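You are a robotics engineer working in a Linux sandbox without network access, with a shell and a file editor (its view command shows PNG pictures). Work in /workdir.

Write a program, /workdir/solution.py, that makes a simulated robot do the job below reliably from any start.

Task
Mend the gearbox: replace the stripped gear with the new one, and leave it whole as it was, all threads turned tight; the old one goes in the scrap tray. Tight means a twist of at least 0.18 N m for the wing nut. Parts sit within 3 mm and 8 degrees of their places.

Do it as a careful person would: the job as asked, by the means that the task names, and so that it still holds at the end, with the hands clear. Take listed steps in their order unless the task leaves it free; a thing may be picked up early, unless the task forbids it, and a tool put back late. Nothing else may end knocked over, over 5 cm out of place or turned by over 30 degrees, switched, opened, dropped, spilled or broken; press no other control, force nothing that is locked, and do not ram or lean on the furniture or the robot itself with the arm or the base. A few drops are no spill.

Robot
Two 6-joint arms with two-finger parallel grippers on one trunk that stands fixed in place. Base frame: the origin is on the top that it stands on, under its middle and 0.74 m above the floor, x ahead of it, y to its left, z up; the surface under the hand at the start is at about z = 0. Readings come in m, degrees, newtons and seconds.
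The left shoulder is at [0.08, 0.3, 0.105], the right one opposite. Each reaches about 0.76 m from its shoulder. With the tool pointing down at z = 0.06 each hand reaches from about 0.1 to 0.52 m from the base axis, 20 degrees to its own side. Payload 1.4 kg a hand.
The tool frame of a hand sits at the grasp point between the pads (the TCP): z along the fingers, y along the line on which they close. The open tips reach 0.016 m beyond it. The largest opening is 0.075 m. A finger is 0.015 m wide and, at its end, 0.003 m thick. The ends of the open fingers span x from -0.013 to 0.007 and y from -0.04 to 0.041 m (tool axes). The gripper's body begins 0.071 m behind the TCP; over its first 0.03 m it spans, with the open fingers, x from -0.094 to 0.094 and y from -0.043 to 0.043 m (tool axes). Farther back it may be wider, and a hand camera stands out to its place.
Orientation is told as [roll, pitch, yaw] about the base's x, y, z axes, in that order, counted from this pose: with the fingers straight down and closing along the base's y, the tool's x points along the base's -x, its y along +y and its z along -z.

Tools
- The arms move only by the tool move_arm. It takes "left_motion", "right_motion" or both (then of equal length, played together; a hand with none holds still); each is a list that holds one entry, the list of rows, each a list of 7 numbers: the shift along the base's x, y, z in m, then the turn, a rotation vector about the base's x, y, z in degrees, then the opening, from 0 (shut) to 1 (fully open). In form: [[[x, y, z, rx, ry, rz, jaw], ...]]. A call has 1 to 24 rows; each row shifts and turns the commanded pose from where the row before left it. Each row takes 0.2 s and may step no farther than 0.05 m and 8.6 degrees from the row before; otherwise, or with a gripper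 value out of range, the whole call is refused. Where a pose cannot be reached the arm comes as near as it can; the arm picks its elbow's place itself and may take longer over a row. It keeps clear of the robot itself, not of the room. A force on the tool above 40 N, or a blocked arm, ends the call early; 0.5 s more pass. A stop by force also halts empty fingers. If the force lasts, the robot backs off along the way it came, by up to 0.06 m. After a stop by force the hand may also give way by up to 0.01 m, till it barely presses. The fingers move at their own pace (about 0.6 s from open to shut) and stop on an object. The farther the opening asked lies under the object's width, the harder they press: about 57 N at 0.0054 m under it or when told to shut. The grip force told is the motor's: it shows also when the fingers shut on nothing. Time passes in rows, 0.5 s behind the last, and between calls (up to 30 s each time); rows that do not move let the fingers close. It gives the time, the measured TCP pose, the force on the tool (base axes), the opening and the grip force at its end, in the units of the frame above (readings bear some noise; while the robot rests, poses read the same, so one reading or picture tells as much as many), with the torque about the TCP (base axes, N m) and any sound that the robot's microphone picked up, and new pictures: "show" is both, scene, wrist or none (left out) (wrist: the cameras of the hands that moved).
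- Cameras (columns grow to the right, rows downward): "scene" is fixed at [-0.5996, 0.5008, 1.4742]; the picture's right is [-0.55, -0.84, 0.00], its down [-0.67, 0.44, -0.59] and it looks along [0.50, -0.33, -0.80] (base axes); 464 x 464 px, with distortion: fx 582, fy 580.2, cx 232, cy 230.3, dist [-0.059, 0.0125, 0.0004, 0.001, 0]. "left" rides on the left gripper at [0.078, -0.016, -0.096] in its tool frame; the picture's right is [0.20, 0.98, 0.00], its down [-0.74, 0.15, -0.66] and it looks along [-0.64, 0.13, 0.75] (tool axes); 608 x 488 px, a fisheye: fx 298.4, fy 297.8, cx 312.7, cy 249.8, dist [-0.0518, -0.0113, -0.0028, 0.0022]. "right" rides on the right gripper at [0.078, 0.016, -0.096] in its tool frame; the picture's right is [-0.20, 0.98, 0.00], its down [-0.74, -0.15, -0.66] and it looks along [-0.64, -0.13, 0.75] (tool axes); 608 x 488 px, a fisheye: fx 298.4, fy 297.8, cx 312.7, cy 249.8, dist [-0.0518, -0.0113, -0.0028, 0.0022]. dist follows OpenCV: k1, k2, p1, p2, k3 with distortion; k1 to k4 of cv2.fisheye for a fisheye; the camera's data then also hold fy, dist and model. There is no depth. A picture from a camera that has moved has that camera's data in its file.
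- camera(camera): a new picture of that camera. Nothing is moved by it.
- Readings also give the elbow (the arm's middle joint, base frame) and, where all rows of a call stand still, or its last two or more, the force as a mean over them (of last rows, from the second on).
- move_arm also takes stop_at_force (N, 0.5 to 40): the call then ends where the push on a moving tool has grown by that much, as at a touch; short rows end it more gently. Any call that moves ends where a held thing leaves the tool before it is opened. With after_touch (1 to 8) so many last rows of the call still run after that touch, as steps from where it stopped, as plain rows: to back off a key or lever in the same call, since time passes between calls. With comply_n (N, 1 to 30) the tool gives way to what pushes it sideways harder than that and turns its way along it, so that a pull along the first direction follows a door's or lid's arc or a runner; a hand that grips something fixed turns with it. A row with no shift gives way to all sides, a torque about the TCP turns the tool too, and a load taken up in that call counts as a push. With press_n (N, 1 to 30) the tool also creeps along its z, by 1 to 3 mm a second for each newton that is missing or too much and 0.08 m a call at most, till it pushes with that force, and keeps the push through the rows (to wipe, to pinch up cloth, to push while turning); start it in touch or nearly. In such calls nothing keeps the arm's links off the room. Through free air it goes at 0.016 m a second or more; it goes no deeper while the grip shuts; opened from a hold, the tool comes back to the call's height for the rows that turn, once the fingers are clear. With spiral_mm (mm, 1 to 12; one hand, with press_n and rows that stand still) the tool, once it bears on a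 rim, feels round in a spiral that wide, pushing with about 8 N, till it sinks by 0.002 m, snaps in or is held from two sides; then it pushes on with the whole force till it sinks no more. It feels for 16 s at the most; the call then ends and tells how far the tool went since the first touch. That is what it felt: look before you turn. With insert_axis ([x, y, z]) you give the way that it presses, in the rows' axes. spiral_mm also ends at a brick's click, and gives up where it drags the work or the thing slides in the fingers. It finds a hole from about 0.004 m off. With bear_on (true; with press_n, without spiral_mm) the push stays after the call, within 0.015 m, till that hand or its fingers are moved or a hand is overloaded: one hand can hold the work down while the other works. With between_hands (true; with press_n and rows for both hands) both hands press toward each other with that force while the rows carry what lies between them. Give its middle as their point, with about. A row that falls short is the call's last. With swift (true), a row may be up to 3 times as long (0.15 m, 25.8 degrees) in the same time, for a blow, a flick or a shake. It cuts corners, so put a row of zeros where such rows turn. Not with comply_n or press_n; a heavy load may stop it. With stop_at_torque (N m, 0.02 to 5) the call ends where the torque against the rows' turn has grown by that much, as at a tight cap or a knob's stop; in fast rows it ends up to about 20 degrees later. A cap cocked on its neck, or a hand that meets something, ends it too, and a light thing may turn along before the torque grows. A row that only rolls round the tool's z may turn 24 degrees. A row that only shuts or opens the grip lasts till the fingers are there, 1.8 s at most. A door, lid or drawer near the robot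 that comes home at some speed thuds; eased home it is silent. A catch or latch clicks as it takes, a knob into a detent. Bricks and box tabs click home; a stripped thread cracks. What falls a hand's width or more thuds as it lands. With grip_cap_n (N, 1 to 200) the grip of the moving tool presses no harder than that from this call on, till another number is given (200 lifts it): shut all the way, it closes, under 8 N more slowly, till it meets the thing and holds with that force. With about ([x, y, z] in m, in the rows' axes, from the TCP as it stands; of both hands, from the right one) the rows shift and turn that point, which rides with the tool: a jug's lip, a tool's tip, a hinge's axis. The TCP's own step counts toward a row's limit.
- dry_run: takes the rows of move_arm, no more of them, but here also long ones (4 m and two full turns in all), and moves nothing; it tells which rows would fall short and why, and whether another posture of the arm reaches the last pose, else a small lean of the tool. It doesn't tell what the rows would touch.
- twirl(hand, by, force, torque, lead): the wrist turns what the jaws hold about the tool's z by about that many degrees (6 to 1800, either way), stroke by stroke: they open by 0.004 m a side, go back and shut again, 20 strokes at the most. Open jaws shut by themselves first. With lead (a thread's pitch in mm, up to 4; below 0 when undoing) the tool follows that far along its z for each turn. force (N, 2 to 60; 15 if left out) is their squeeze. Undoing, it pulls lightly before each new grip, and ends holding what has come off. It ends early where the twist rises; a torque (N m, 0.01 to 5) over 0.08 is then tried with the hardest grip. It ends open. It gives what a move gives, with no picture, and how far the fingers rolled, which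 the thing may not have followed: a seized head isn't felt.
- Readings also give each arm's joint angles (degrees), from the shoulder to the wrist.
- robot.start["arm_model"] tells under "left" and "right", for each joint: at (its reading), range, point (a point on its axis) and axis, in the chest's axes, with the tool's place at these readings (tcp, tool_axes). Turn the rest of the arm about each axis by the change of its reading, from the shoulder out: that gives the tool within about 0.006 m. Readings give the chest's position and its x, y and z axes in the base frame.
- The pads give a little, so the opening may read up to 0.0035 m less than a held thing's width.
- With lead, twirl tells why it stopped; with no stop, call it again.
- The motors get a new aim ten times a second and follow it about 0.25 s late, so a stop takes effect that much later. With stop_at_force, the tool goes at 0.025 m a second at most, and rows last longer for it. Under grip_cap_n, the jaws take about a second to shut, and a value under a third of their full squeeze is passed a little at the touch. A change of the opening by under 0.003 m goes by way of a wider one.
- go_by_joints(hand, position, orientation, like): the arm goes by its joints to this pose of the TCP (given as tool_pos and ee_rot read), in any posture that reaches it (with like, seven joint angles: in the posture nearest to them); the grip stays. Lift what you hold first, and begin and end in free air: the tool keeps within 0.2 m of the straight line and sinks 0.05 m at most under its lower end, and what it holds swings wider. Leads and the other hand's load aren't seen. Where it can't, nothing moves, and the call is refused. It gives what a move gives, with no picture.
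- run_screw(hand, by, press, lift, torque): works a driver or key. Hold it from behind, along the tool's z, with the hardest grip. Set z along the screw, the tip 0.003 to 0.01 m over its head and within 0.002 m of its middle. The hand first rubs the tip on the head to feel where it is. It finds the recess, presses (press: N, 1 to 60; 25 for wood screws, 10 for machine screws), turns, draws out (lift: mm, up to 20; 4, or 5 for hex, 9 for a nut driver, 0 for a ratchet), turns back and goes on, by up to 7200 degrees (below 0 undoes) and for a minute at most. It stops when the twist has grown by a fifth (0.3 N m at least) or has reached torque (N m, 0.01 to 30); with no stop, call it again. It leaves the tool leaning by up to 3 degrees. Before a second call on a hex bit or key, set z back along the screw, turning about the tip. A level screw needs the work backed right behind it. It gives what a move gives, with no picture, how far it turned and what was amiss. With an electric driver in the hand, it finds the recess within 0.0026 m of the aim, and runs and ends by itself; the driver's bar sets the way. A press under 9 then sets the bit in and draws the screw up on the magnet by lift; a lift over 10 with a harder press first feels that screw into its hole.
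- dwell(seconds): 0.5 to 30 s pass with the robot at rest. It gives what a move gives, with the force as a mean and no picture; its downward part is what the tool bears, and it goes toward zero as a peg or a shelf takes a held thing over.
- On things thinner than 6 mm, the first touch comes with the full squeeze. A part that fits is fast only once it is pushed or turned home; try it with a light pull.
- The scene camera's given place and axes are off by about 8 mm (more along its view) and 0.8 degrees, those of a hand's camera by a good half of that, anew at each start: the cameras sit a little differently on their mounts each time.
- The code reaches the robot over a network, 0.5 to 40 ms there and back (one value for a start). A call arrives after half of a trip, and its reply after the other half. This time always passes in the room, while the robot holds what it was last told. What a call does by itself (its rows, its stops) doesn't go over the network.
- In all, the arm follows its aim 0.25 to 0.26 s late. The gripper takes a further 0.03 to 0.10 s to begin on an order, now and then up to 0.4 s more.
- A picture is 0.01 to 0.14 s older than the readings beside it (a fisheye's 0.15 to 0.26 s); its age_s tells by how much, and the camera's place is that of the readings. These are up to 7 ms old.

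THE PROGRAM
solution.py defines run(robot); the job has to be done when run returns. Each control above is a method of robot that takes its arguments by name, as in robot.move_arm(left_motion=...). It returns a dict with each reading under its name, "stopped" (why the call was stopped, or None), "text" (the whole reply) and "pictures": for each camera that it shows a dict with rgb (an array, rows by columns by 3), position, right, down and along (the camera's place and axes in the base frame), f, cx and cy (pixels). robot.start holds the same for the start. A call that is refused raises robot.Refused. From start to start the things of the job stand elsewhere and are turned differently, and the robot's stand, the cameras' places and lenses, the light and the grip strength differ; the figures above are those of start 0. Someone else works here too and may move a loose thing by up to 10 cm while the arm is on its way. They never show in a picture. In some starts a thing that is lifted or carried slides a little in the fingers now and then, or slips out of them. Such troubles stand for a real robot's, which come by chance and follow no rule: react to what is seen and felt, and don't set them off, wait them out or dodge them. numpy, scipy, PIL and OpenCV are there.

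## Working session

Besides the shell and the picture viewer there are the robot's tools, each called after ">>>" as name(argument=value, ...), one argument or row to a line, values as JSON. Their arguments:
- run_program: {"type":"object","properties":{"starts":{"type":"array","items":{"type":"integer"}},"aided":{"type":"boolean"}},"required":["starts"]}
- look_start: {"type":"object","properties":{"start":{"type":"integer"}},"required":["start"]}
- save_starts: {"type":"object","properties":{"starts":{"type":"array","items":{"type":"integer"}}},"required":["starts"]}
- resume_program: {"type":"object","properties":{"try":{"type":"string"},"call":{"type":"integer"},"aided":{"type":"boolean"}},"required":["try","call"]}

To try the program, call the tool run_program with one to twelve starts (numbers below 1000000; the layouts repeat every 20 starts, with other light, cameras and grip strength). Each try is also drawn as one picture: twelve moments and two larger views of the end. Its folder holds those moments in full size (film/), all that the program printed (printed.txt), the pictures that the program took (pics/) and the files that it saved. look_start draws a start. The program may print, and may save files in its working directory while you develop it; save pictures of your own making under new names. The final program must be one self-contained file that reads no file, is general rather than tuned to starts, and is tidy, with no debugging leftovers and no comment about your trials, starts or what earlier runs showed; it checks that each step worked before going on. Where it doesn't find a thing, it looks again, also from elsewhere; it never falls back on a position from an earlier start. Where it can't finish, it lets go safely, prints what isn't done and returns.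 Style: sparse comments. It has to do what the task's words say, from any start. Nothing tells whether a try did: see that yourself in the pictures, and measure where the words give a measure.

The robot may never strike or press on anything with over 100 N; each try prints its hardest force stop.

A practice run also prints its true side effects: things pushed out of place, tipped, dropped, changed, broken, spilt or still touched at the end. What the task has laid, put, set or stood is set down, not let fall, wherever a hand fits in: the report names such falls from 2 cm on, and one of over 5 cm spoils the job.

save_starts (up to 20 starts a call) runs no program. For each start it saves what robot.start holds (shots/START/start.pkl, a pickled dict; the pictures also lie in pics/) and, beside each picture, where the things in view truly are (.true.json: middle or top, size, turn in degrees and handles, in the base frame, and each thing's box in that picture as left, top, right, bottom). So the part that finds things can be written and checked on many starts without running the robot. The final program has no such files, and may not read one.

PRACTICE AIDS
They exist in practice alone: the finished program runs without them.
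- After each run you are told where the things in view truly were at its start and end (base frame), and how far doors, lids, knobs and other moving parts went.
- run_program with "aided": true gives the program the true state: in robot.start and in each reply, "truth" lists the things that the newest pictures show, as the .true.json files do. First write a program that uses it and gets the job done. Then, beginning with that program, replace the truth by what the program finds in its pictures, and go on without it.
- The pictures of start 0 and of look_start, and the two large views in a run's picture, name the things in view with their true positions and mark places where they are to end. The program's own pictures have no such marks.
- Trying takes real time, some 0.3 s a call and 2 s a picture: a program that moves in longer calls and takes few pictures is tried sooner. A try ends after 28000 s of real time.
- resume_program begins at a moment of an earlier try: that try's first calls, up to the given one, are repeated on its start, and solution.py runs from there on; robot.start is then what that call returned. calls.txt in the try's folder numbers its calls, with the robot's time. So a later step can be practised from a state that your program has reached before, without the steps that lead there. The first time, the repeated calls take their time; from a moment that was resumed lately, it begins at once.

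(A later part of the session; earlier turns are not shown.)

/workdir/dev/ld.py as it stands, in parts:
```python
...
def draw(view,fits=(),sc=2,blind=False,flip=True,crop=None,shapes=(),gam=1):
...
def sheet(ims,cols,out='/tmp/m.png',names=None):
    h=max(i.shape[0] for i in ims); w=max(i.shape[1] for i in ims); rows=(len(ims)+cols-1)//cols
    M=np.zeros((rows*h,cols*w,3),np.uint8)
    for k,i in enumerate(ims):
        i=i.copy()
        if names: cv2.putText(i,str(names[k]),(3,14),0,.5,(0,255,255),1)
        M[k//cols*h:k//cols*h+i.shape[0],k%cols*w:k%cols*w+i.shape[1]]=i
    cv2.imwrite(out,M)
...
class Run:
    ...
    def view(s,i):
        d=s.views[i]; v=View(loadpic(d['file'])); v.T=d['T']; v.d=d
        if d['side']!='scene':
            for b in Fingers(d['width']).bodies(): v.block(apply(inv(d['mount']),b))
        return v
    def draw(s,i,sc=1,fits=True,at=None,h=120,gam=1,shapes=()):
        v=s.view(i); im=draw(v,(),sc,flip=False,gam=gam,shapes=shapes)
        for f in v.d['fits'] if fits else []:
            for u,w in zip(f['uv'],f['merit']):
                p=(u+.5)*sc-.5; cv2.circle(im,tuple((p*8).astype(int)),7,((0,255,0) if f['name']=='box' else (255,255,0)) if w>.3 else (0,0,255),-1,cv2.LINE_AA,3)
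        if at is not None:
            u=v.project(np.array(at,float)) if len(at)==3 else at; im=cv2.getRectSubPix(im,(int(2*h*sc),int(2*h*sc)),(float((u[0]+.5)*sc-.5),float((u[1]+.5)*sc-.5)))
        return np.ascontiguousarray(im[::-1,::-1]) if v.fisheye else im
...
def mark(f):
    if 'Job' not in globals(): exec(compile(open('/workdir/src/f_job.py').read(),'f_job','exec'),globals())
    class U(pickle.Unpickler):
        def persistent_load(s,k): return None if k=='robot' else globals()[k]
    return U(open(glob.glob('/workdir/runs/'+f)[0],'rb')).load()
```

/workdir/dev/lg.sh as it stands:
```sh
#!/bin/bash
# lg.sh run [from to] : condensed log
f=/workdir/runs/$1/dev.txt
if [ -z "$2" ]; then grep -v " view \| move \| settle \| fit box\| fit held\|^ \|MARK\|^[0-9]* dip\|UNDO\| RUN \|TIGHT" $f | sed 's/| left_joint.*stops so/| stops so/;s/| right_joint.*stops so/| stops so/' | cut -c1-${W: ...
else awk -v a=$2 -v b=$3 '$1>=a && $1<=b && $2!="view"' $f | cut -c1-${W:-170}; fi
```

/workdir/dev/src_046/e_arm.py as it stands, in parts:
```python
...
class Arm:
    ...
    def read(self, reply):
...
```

```bash
cd /workdir; W=170 dev/lg.sh 047_start208 | head -150 | grep -v "fit shaft" | cut -c1-170; cat dev/ld.py
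```

```text
0 fit wide 0.77 811 [351.21  96.45  -0.2   -0.     0.    -0.64]
3 fit wide 0.7 721 [362.92  92.45  -3.43  -0.98   0.62  -0.35]
19 fit wide 0.67 641 [362.14  95.01  -0.42  -0.26  -1.2   -0.87]
34 fit tray 0.8 147 [  12.   -319.5     0.25   -0.09    0.55   -0.1 ]
34 fit tray 0.68 136 [   9.67 -319.06    0.3     0.28    0.34   -0.43]
34 fit tray 0.27 108 [  13.34 -382.02   -2.09   -0.01    0.18    0.47]
34 fit tray 0.0 38 [-281.71  156.52    0.     -0.      0.     59.9 ]
34 fit tray 0.03 94 [147.96   2.59  -0.06  -0.    -0.01  72.05]
34 fit tray 0.0 31 [-202.09  220.45   -0.     -0.      0.     45.27]
34 fit tray 0.01 89 [-42.66 615.26   0.06   0.01   0.   118.7 ]
34 tray [ 0.0111 -0.3196] 0.9540827824519224
34 fit new gear 0.07 376 [-184.01  599.77    2.96   -0.16    0.1    29.75]
34 fit new gear 0.75 380 [ 79.36 268.2   -0.18   0.36   0.48  22.98]
34 STEP 0 take off the cap 52.5
53 fit cap 0.92 124 [-147.34  -42.07    0.69   -0.2     0.22   -0.  ]
53 STEP 1 take off the first wing nut 80.2
109 PULL 18.4 [-1.7, 0.7, -4.2] []
118 fit first wing nut 0.65 175 [-12.06 179.74   0.12  -0.1    0.09  77.82]
118 STEP 2 take off the second wing nut 198.3
171 PULL 15.5 [-4.7, 4.7, -3.5] []
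180 fit second wing nut 0.71 175 [-119.96   34.81    0.22    0.08   -0.02   54.01]
180 STEP 3 take off the cover 314.0
199 fit cover 0.67 428 [-77.32 379.33   0.85   0.12   0.43  40.16]
199 STEP 4 take off the bearing 340.7
216 fit bearing 0.86 199 [-37.13 247.6    0.78   0.09   0.06   0.  ]
216 STEP 5 scrap the stripped gear 364.9
231 fit tray 0.94 66 [   7.71 -321.15    0.67    0.03    0.18   -0.23]
231 tray [ 0.0074 -0.3211] 0.55
239 fit stripped gear 0.64 373 [  20.73 -316.72    4.02    0.04    0.59   21.75]
239 STEP 6 fit the new gear 399.1
241 fit new gear 0.71 395 [ 76.57 268.02   1.75   0.05   0.41  20.19]
242 GRASP True [ -2.   1.  37.  -2.  -8. -34.] lean 8 clear 59
244 fit new gear 0.66 377 [ 77.27 266.88   1.98   0.36   0.41  20.4 ]
246 fit new gear 0.64 331 [ 77.63 266.57   2.47   0.21   0.57  20.29]
252 HELD 1.2
264 ENTER new gear [ -0.9   1.  112.7   1.6   2.9  -0.3]
270 SEAT new gear [-0.7  0.3 34.   0.   0.4  0.2] [2.6, -2.5, 6.3] []
274 STEP 7 fit the bearing 442.3
276 fit bearing 0.79 198 [-37.3  248.99   1.34  -0.05   0.05   0.  ]
277 GRASP True [ -1.   1.  18.  -1.  -3. -34.] lean 3 clear 10
279 fit bearing 0.87 199 [-37.47 248.34   0.27   0.17   0.04  -0.  ]
282 TOUCH -2.9 [0.2, 0.5, 1.9]
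283 fit bearing 0.84 199 [-37.06 248.12  -2.53   0.11  -0.01  -0.  ]
289 HELD 0.3
290 SHORT time_s: 464.7 | left_tool_pos: [0.3687, 0.2219, 0.1339] | left_ee_rot: [0.2, -1.9, -15.7] | left_force: [4.8, 0.1, 1.1] | left_moment: [-0.05, 0.06, 0.04] | lef
290 LOST bearing [0.0082 0.1224 0.1364] w: [0.0638, -0.2988, 0.369]
left joints allow a turn about the tool's z of: [120.0, -120.0]
chest position: [0.0002, -0.0001, 0.1049]
chest axes: [[1.0, 0.0, 0.0], [0.0, 1.0, 0.0], [0.0, 0.0, 1.0]]
stopped in row 9 (left hand): the held thing left the tool; the commanded pose is now the measured one
292 ANCHOR [ 0.   0.5 -0.3] [-0.1  0.1  0.   0.   0.  -0.1 -0.1] None
294 fit fallen bearing 0.2 69 [-11.08 -24.42 -32.37 -58.81 -22.67   0.74]
296 fit fallen bearing 0.12 198 [  4.58 136.36  -7.91  -2.78  -1.44  19.76]
296 fit fallen bearing 0.9 191 [-34.57 155.26  -3.41   8.69  -2.28  -1.13]
298 fit fallen bearing 0.87 185 [-51.17 159.51  -3.39   5.16 -14.89  -2.13]
299 GRASP False [-2. -1. 19.  2. -7. 26.] lean 23 clear 8
301 fit fallen bearing 0.82 200 [-43.37 175.68   1.74  -6.65  -8.03  -3.38]
303 fit fallen bearing 0.79 200 [-44.33 175.58   1.78  -6.71  -8.25  -3.37]
309 HELD 2.5
317 fit bearing 0.88 200 [-19.08 253.18   0.43   0.11   0.05   0.  ]
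319 fit bearing 0.8 198 [-19.09 253.7    0.55  -0.01   0.02   0.  ]
320 GRASP True [ -1.   1.  18.  -1.  -3. -34.] lean 3 clear 12
322 fit bearing 0.89 199 [-18.43 253.93  -0.52   0.07  -0.05  -0.  ]
325 TOUCH -2.7 [-0.7, 0.4, 2.4]
326 fit bearing 0.83 199 [-18.14 253.85  -1.74  -0.15   0.1    0.  ]
329 HELD 0.5
341 ENTER bearing [  0.1   0.  107.    1.5   3.5   0.6]
343 SEAT bearing [-0.  -0.1 69.1 -0.6 -0.   0.3] [3.5, -2.6, 7.5] []
347 STEP 8 fit the cover 554.4
349 fit cover 0.72 433 [-78.6  380.7    0.61  -0.37   0.22  40.23]
350 GRASP True [-2. -0. 30. -0. -6.  0.] lean 6 clear 107
352 fit cover 0.67 426 [-77.56 380.11   0.62   0.02   0.46  40.3 ]
354 fit cover 0.61 410 [-78.39 380.92   0.88   0.04   0.39  40.48]
359 HELD 1.0
371 ENTER cover [ -0.1  -0.3 108.2   1.2   3.8   0. ]
377 SEAT cover [-0.2  0.7 56.2  0.  -0.   0.2] [4.8, -4.5, 5.1] []
381 STEP 9 fit the second wing nut 597.6
383 fit second wing nut 0.62 186 [-119.51   33.65   -0.08    0.38    0.28 -129.51]
384 GRASP True [  0.   3.  19.  -9.  -9. -90.] lean 12 clear 13
386 fit second wing nut 0.68 179 [-119.56   34.79   -0.57    0.02    0.11   53.71]
389 TOUCH -2.0 [0.0, 0.2, 1.7]
390 fit second wing nut 0.52 170 [-120.22   35.75   -1.31    0.07   -0.     54.05]
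394 HELD 0.0
409 PULL 0.7 [-6.7, 5.1, -8.7] []
460 SHORT time_s: 804.2 | left_tool_pos: [0.3585, 0.0243, 0.0845] | left_ee_rot: [-0.1, -13.3, -45.0] | left_force: [1.2, -0.1, 0.0] | left_moment: [-0.03, 0.12, -0.17] |
471 STEP 10 fit the first wing nut 815.2
472 ANCHOR [-1.6  1.5 -2.9] [-0.1  0.   0.   0.7 -0.2 -0.1 -0.1] None
474 fit first wing nut 0.1 179 [  -6.96  160.96   -1.07    0.08    0.05 -164.95]
474 fit first wing nut 0.43 181 [ -2.81 127.82  -0.74   0.22   0.1   51.8 ]
476 fit first wing nut 0.11 183 [-17.08 163.42   0.32   0.02  -0.02  35.57]
476 fit first wing nut 0.41 181 [ -2.61 128.82   0.07  -0.2    0.01  52.62]
478 fit first wing nut 0.14 181 [-13.42 156.03  -1.68   0.15  -0.09  46.66]
478 fit first wing nut 0.31 184 [-70.11  99.16  10.2    0.03  -0.11  30.84]
480 fit first wing nut 0.12 169 [-14.09 163.18  -0.49  -0.02   0.02  23.79]
480 fit first wing nut 0.43 169 [-10.66 130.28   0.8   -0.13   0.11 -80.49]
481 GRASP False [  0.  -0.  21.   6.   6. -90.] lean 8 clear 6
483 fit first wing nut 0.31 161 [-14.56 115.64   0.87   0.27  -0.33  90.7 ]
485 fit first wing nut 0.3 182 [-15.05 121.93  -0.02   0.03   0.05 117.46]
485 fit first wing nut 0.37 179 [  7.92 122.03  -1.32   0.12   0.17  63.62]
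487 fit first wing nut 0.33 181 [-15.68 132.25  -0.99  -0.12   0.1   29.54]
487 fit first wing nut 0.36 178 [  6.8  121.11   0.12  -0.01   0.06  65.41]
489 fit first wing nut 0.39 175 [-11.32 121.84  -0.92   0.02   0.    64.37]
489 ELSEWHERE the first wing nut is out of reach
492 fit first wing nut 0.37 165 [-12.28 129.77   0.42  -0.03   0.03   8.41]
492 ELSEWHERE the first wing nut is out of reach
495 fit first wing nut 0.32 209 [-12.58 115.58   0.14  -0.02  -0.09 -94.46]
495 fit first wing nut 0.38 178 [  7.29 122.36   0.16   0.14   0.13  64.92]
497 fit first wing nut 0.31 179 [-11.28 124.06   1.35  -0.09   0.14  33.15]
497 fit first wing nut 0.31 186 [-70.77  99.28   9.82   0.05  -0.11  48.85]
499 fit first wing nut 0.36 177 [-11.76 121.5   -0.71   0.02   0.05  65.74]
499 fit first wing nut 0.4 174 [-75.27 103.67  11.13   0.05  -0.02 122.86]
501 fit first wing nut 0.38 174 [-14.41 119.4   -0.27   0.02   0.    82.67]
501 ELSEWHERE the first wing nut is out of reach
503 fit first wing nut 0.38 167 [-15.79 129.26  -0.23   0.05   0.04  10.  ]
503 ELSEWHERE the first wing nut is out of reach
506 fit first wing nut 0.29 180 [-12.78 121.57  -0.29  -0.03   0.12  64.13]
506 fit first wing nut 0.35 177 [  6.82 122.08   0.01   0.04   0.03  60.86]
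508 fit first wing nut 0.31 190 [-18.37 131.51   0.21  -0.11   0.04 101.28]
508 fit first wing nut 0.29 185 [-69.31  99.17  10.15   0.     0.    41.42]
510 fit first wing nut 0.38 175 [-12.02 121.86  -0.19  -0.02   0.02  63.67]
510 ELSEWHERE the first wing nut is out of reach
513 fit first wing nut 0.38 175 [-11.67 130.4    0.13   0.01  -0.03  27.78]
513 ELSEWHERE the first wing nut is out of reach
513 FAIL the first wing nut is out of reach Traceback (most recent call last):
<run_path>.Elsewhere: the first wing nut is out of reach

519 real 2057 sim 967.7
import sys,json,glob,pickle,os,time
for _f in sorted(glob.glob('/workdir/src/[a-e]_*.py')): exec(compile(open(_f).read(),_f,'exec'))
np.set_printoptions(precision=4,suppress=True,linewidth=200)
def loadpic(f):
    d=json.load(open(f[:-4]+'.json')); d['rgb']=cv2.imread(f)[:,:,::-1].copy(); return d
def shot(s): return pickle.load(open(f'/workdir/shots/{s}/start.pkl','rb'))
def truth(s):
    out={}
    for c in ['left','right','scene']:
        for t in json.load(open(f'/workdir/shots/{s}/pics/000_{c}.true.json'))['things']: out.setdefault(t['name'],t); out[t['name']].update(t)
    return out
def draw(view,fits=(),sc=2,blind=False,flip=True,crop=None,shapes=(),gam=1):
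    rgb=view.rgb if gam==1 else (255*(view.rgb/255.)**gam).astype(np.uint8)
    im=cv2.resize(rgb[:,:,::-1],None,fx=sc,fy=sc,interpolation=cv2.INTER_CUBIC)
    if blind:
        c,_=cv2.findContours(cv2.resize(view.blind,None,fx=sc,fy=sc,interpolation=cv2.INTER_NEAREST),cv2.RETR_LIST,cv2.CHAIN_APPROX_NONE); cv2.drawContours(im,c,-1,(255,255,0),1)
    for F in fits:
        if F is None or not F.count or not F.edges.count: continue
        e=F.edges
        for u,w in zip(view.pixels(apply(F.C,e.X)),F.merit):
            p=(u+.5)*sc-.5; cv2.circle(im,tuple((p*8).astype(int)),8,(0,255,0) if w>.3 else (0,0,255),-1,cv2.LINE_AA,3)
    for X in shapes:
        for u in view.project(X):
            p=(u+.5)*sc-.5; cv2.circle(im,tuple((p*8).astype(int)),6,(255,0,255),-1,cv2.LINE_AA,3)
    if crop is not None:
        (u,v),h=crop; im=cv2.getRectSubPix(im,(int(2*h*sc),int(2*h*sc)),(float((u+.5)*sc-.5),float((v+.5)*sc-.5)))
    return np.ascontiguousarray(im[::-1,::-1]) if flip and view.fisheye else im
def sheet(ims,cols,out='/tmp/m.png',names=None):
    h=max(i.shape[0] for i in ims); w=max(i.shape[1] for i in ims); rows=(len(ims)+cols-1)//cols
    M=np.zeros((rows*h,cols*w,3),np.uint8)
    for k,i in enumerate(ims):
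        i=i.copy()
        if names: cv2.putText(i,str(names[k]),(3,14),0,.5,(0,255,255),1)
        M[k//cols*h:k//cols*h+i.shape[0],k%cols*w:k%cols*w+i.shape[1]]=i
    cv2.imwrite(out,M)
def dev_note(*a): pass
def dev_view(*a): pass
def dev_fit(*a): pass
def lastrun(k=-1): return sorted(glob.glob('/workdir/runs/*'),key=os.path.getmtime)[k]
class Run:
    def __init__(s,run):
        s.dir=run if run.startswith('/') else '/workdir/runs/'+run.replace('runs/',''); d=pickle.load(open(s.dir+'/log.pkl','rb')); s.log=d['log']; s.views=d['views']
        fs={c:sorted(glob.glob(f'{s.dir}/pics/*_{c}.png'),key=lambda f:int(os.path.basename(f).split('_')[0])) for c in ['left','right','scene']}
        for c in fs:
            vs=[v for v in s.views if v['side']==c]
            for v,f in zip(vs[::-1],fs[c][::-1]): v['file']=f
    def view(s,i):
        d=s.views[i]; v=View(loadpic(d['file'])); v.T=d['T']; v.d=d
        if d['side']!='scene':
            for b in Fingers(d['width']).bodies(): v.block(apply(inv(d['mount']),b))
        return v
    def draw(s,i,sc=1,fits=True,at=None,h=120,gam=1,shapes=()):
        v=s.view(i); im=draw(v,(),sc,flip=False,gam=gam,shapes=shapes)
        for f in v.d['fits'] if fits else []:
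            for u,w in zip(f['uv'],f['merit']):
                p=(u+.5)*sc-.5; cv2.circle(im,tuple((p*8).astype(int)),7,((0,255,0) if f['name']=='box' else (255,255,0)) if w>.3 else (0,0,255),-1,cv2.LINE_AA,3)
        if at is not None:
            u=v.project(np.array(at,float)) if len(at)==3 else at; im=cv2.getRectSubPix(im,(int(2*h*sc),int(2*h*sc)),(float((u[0]+.5)*sc-.5),float((u[1]+.5)*sc-.5)))
        return np.ascontiguousarray(im[::-1,::-1]) if v.fisheye else im
    def show(s,ids=None,cols=3,**kw):
        ids=range(len(s.views)) if ids is None else ids; sheet([s.draw(i,**kw) for i in ids],cols,names=[f"{i} n{s.views[i]['n']} "+' '.join(f"{f['name']} {f['score']:.2f}" for f in s.views[i]['fits']) for i in ids])
def mark(f):
    if 'Job' not in globals(): exec(compile(open('/workdir/src/f_job.py').read(),'f_job','exec'),globals())
    class U(pickle.Unpickler):
        def persistent_load(s,k): return None if k=='robot' else globals()[k]
    return U(open(glob.glob('/workdir/runs/'+f)[0],'rb')).load()
```

View /workdir/runs/047_start208/film.png

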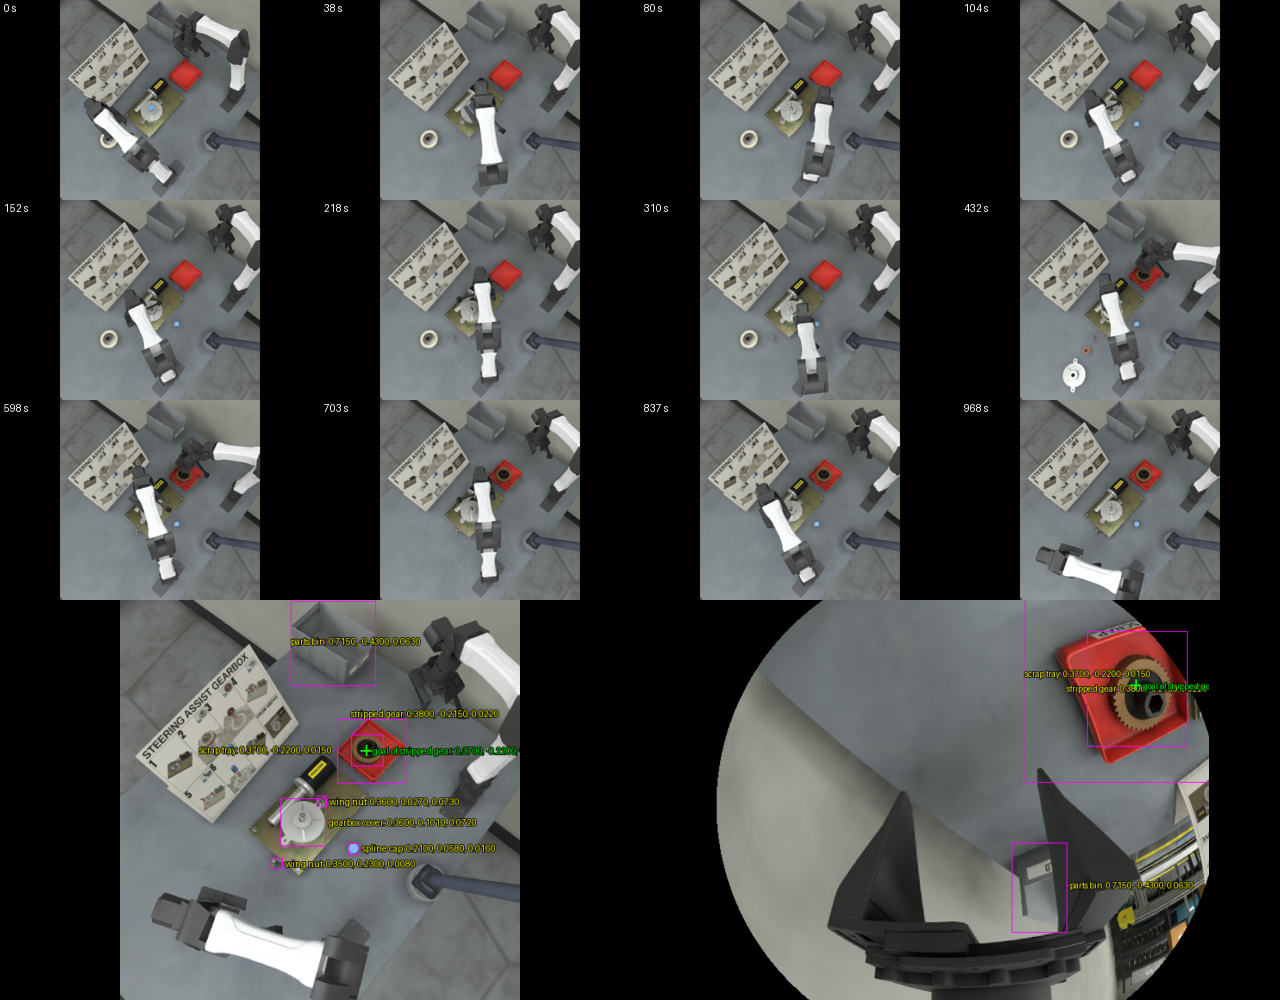

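```bash
cd /workdir; cat > /tmp/a.py <<'E'
exec(open('dev/ld.py').read())
R=Run('047_start208')
ids=[i for i,v in enumerate(R.views) if v['side']=='left' and (v['n'] in (118,276,296,298,303,317) or 470<v['n']<490)]
print([(i,R.views[i]['n']) for i in ids])
J=mark('047_start208/mark_fail_513.pkl')
ims=[];nm=[]
for i in ids:
    v=R.view(i)
    ims.append(R.draw(i,sc=1,fits=False)); nm.append(f"{i} n{R.views[i]['n']}")
sheet([cv2.resize(x,None,fx=.62,fy=.62,interpolation=cv2.INTER_AREA) for x in ims],4,names=nm)
E
python /tmp/a.py
```

```text
[(26, 118), (60, 276), (65, 296), (66, 298), (68, 303), (71, 317), (97, 471), (98, 474), (99, 476), (100, 478), (101, 480), (102, 483), (103, 485), (104, 487), (105, 489)]
```

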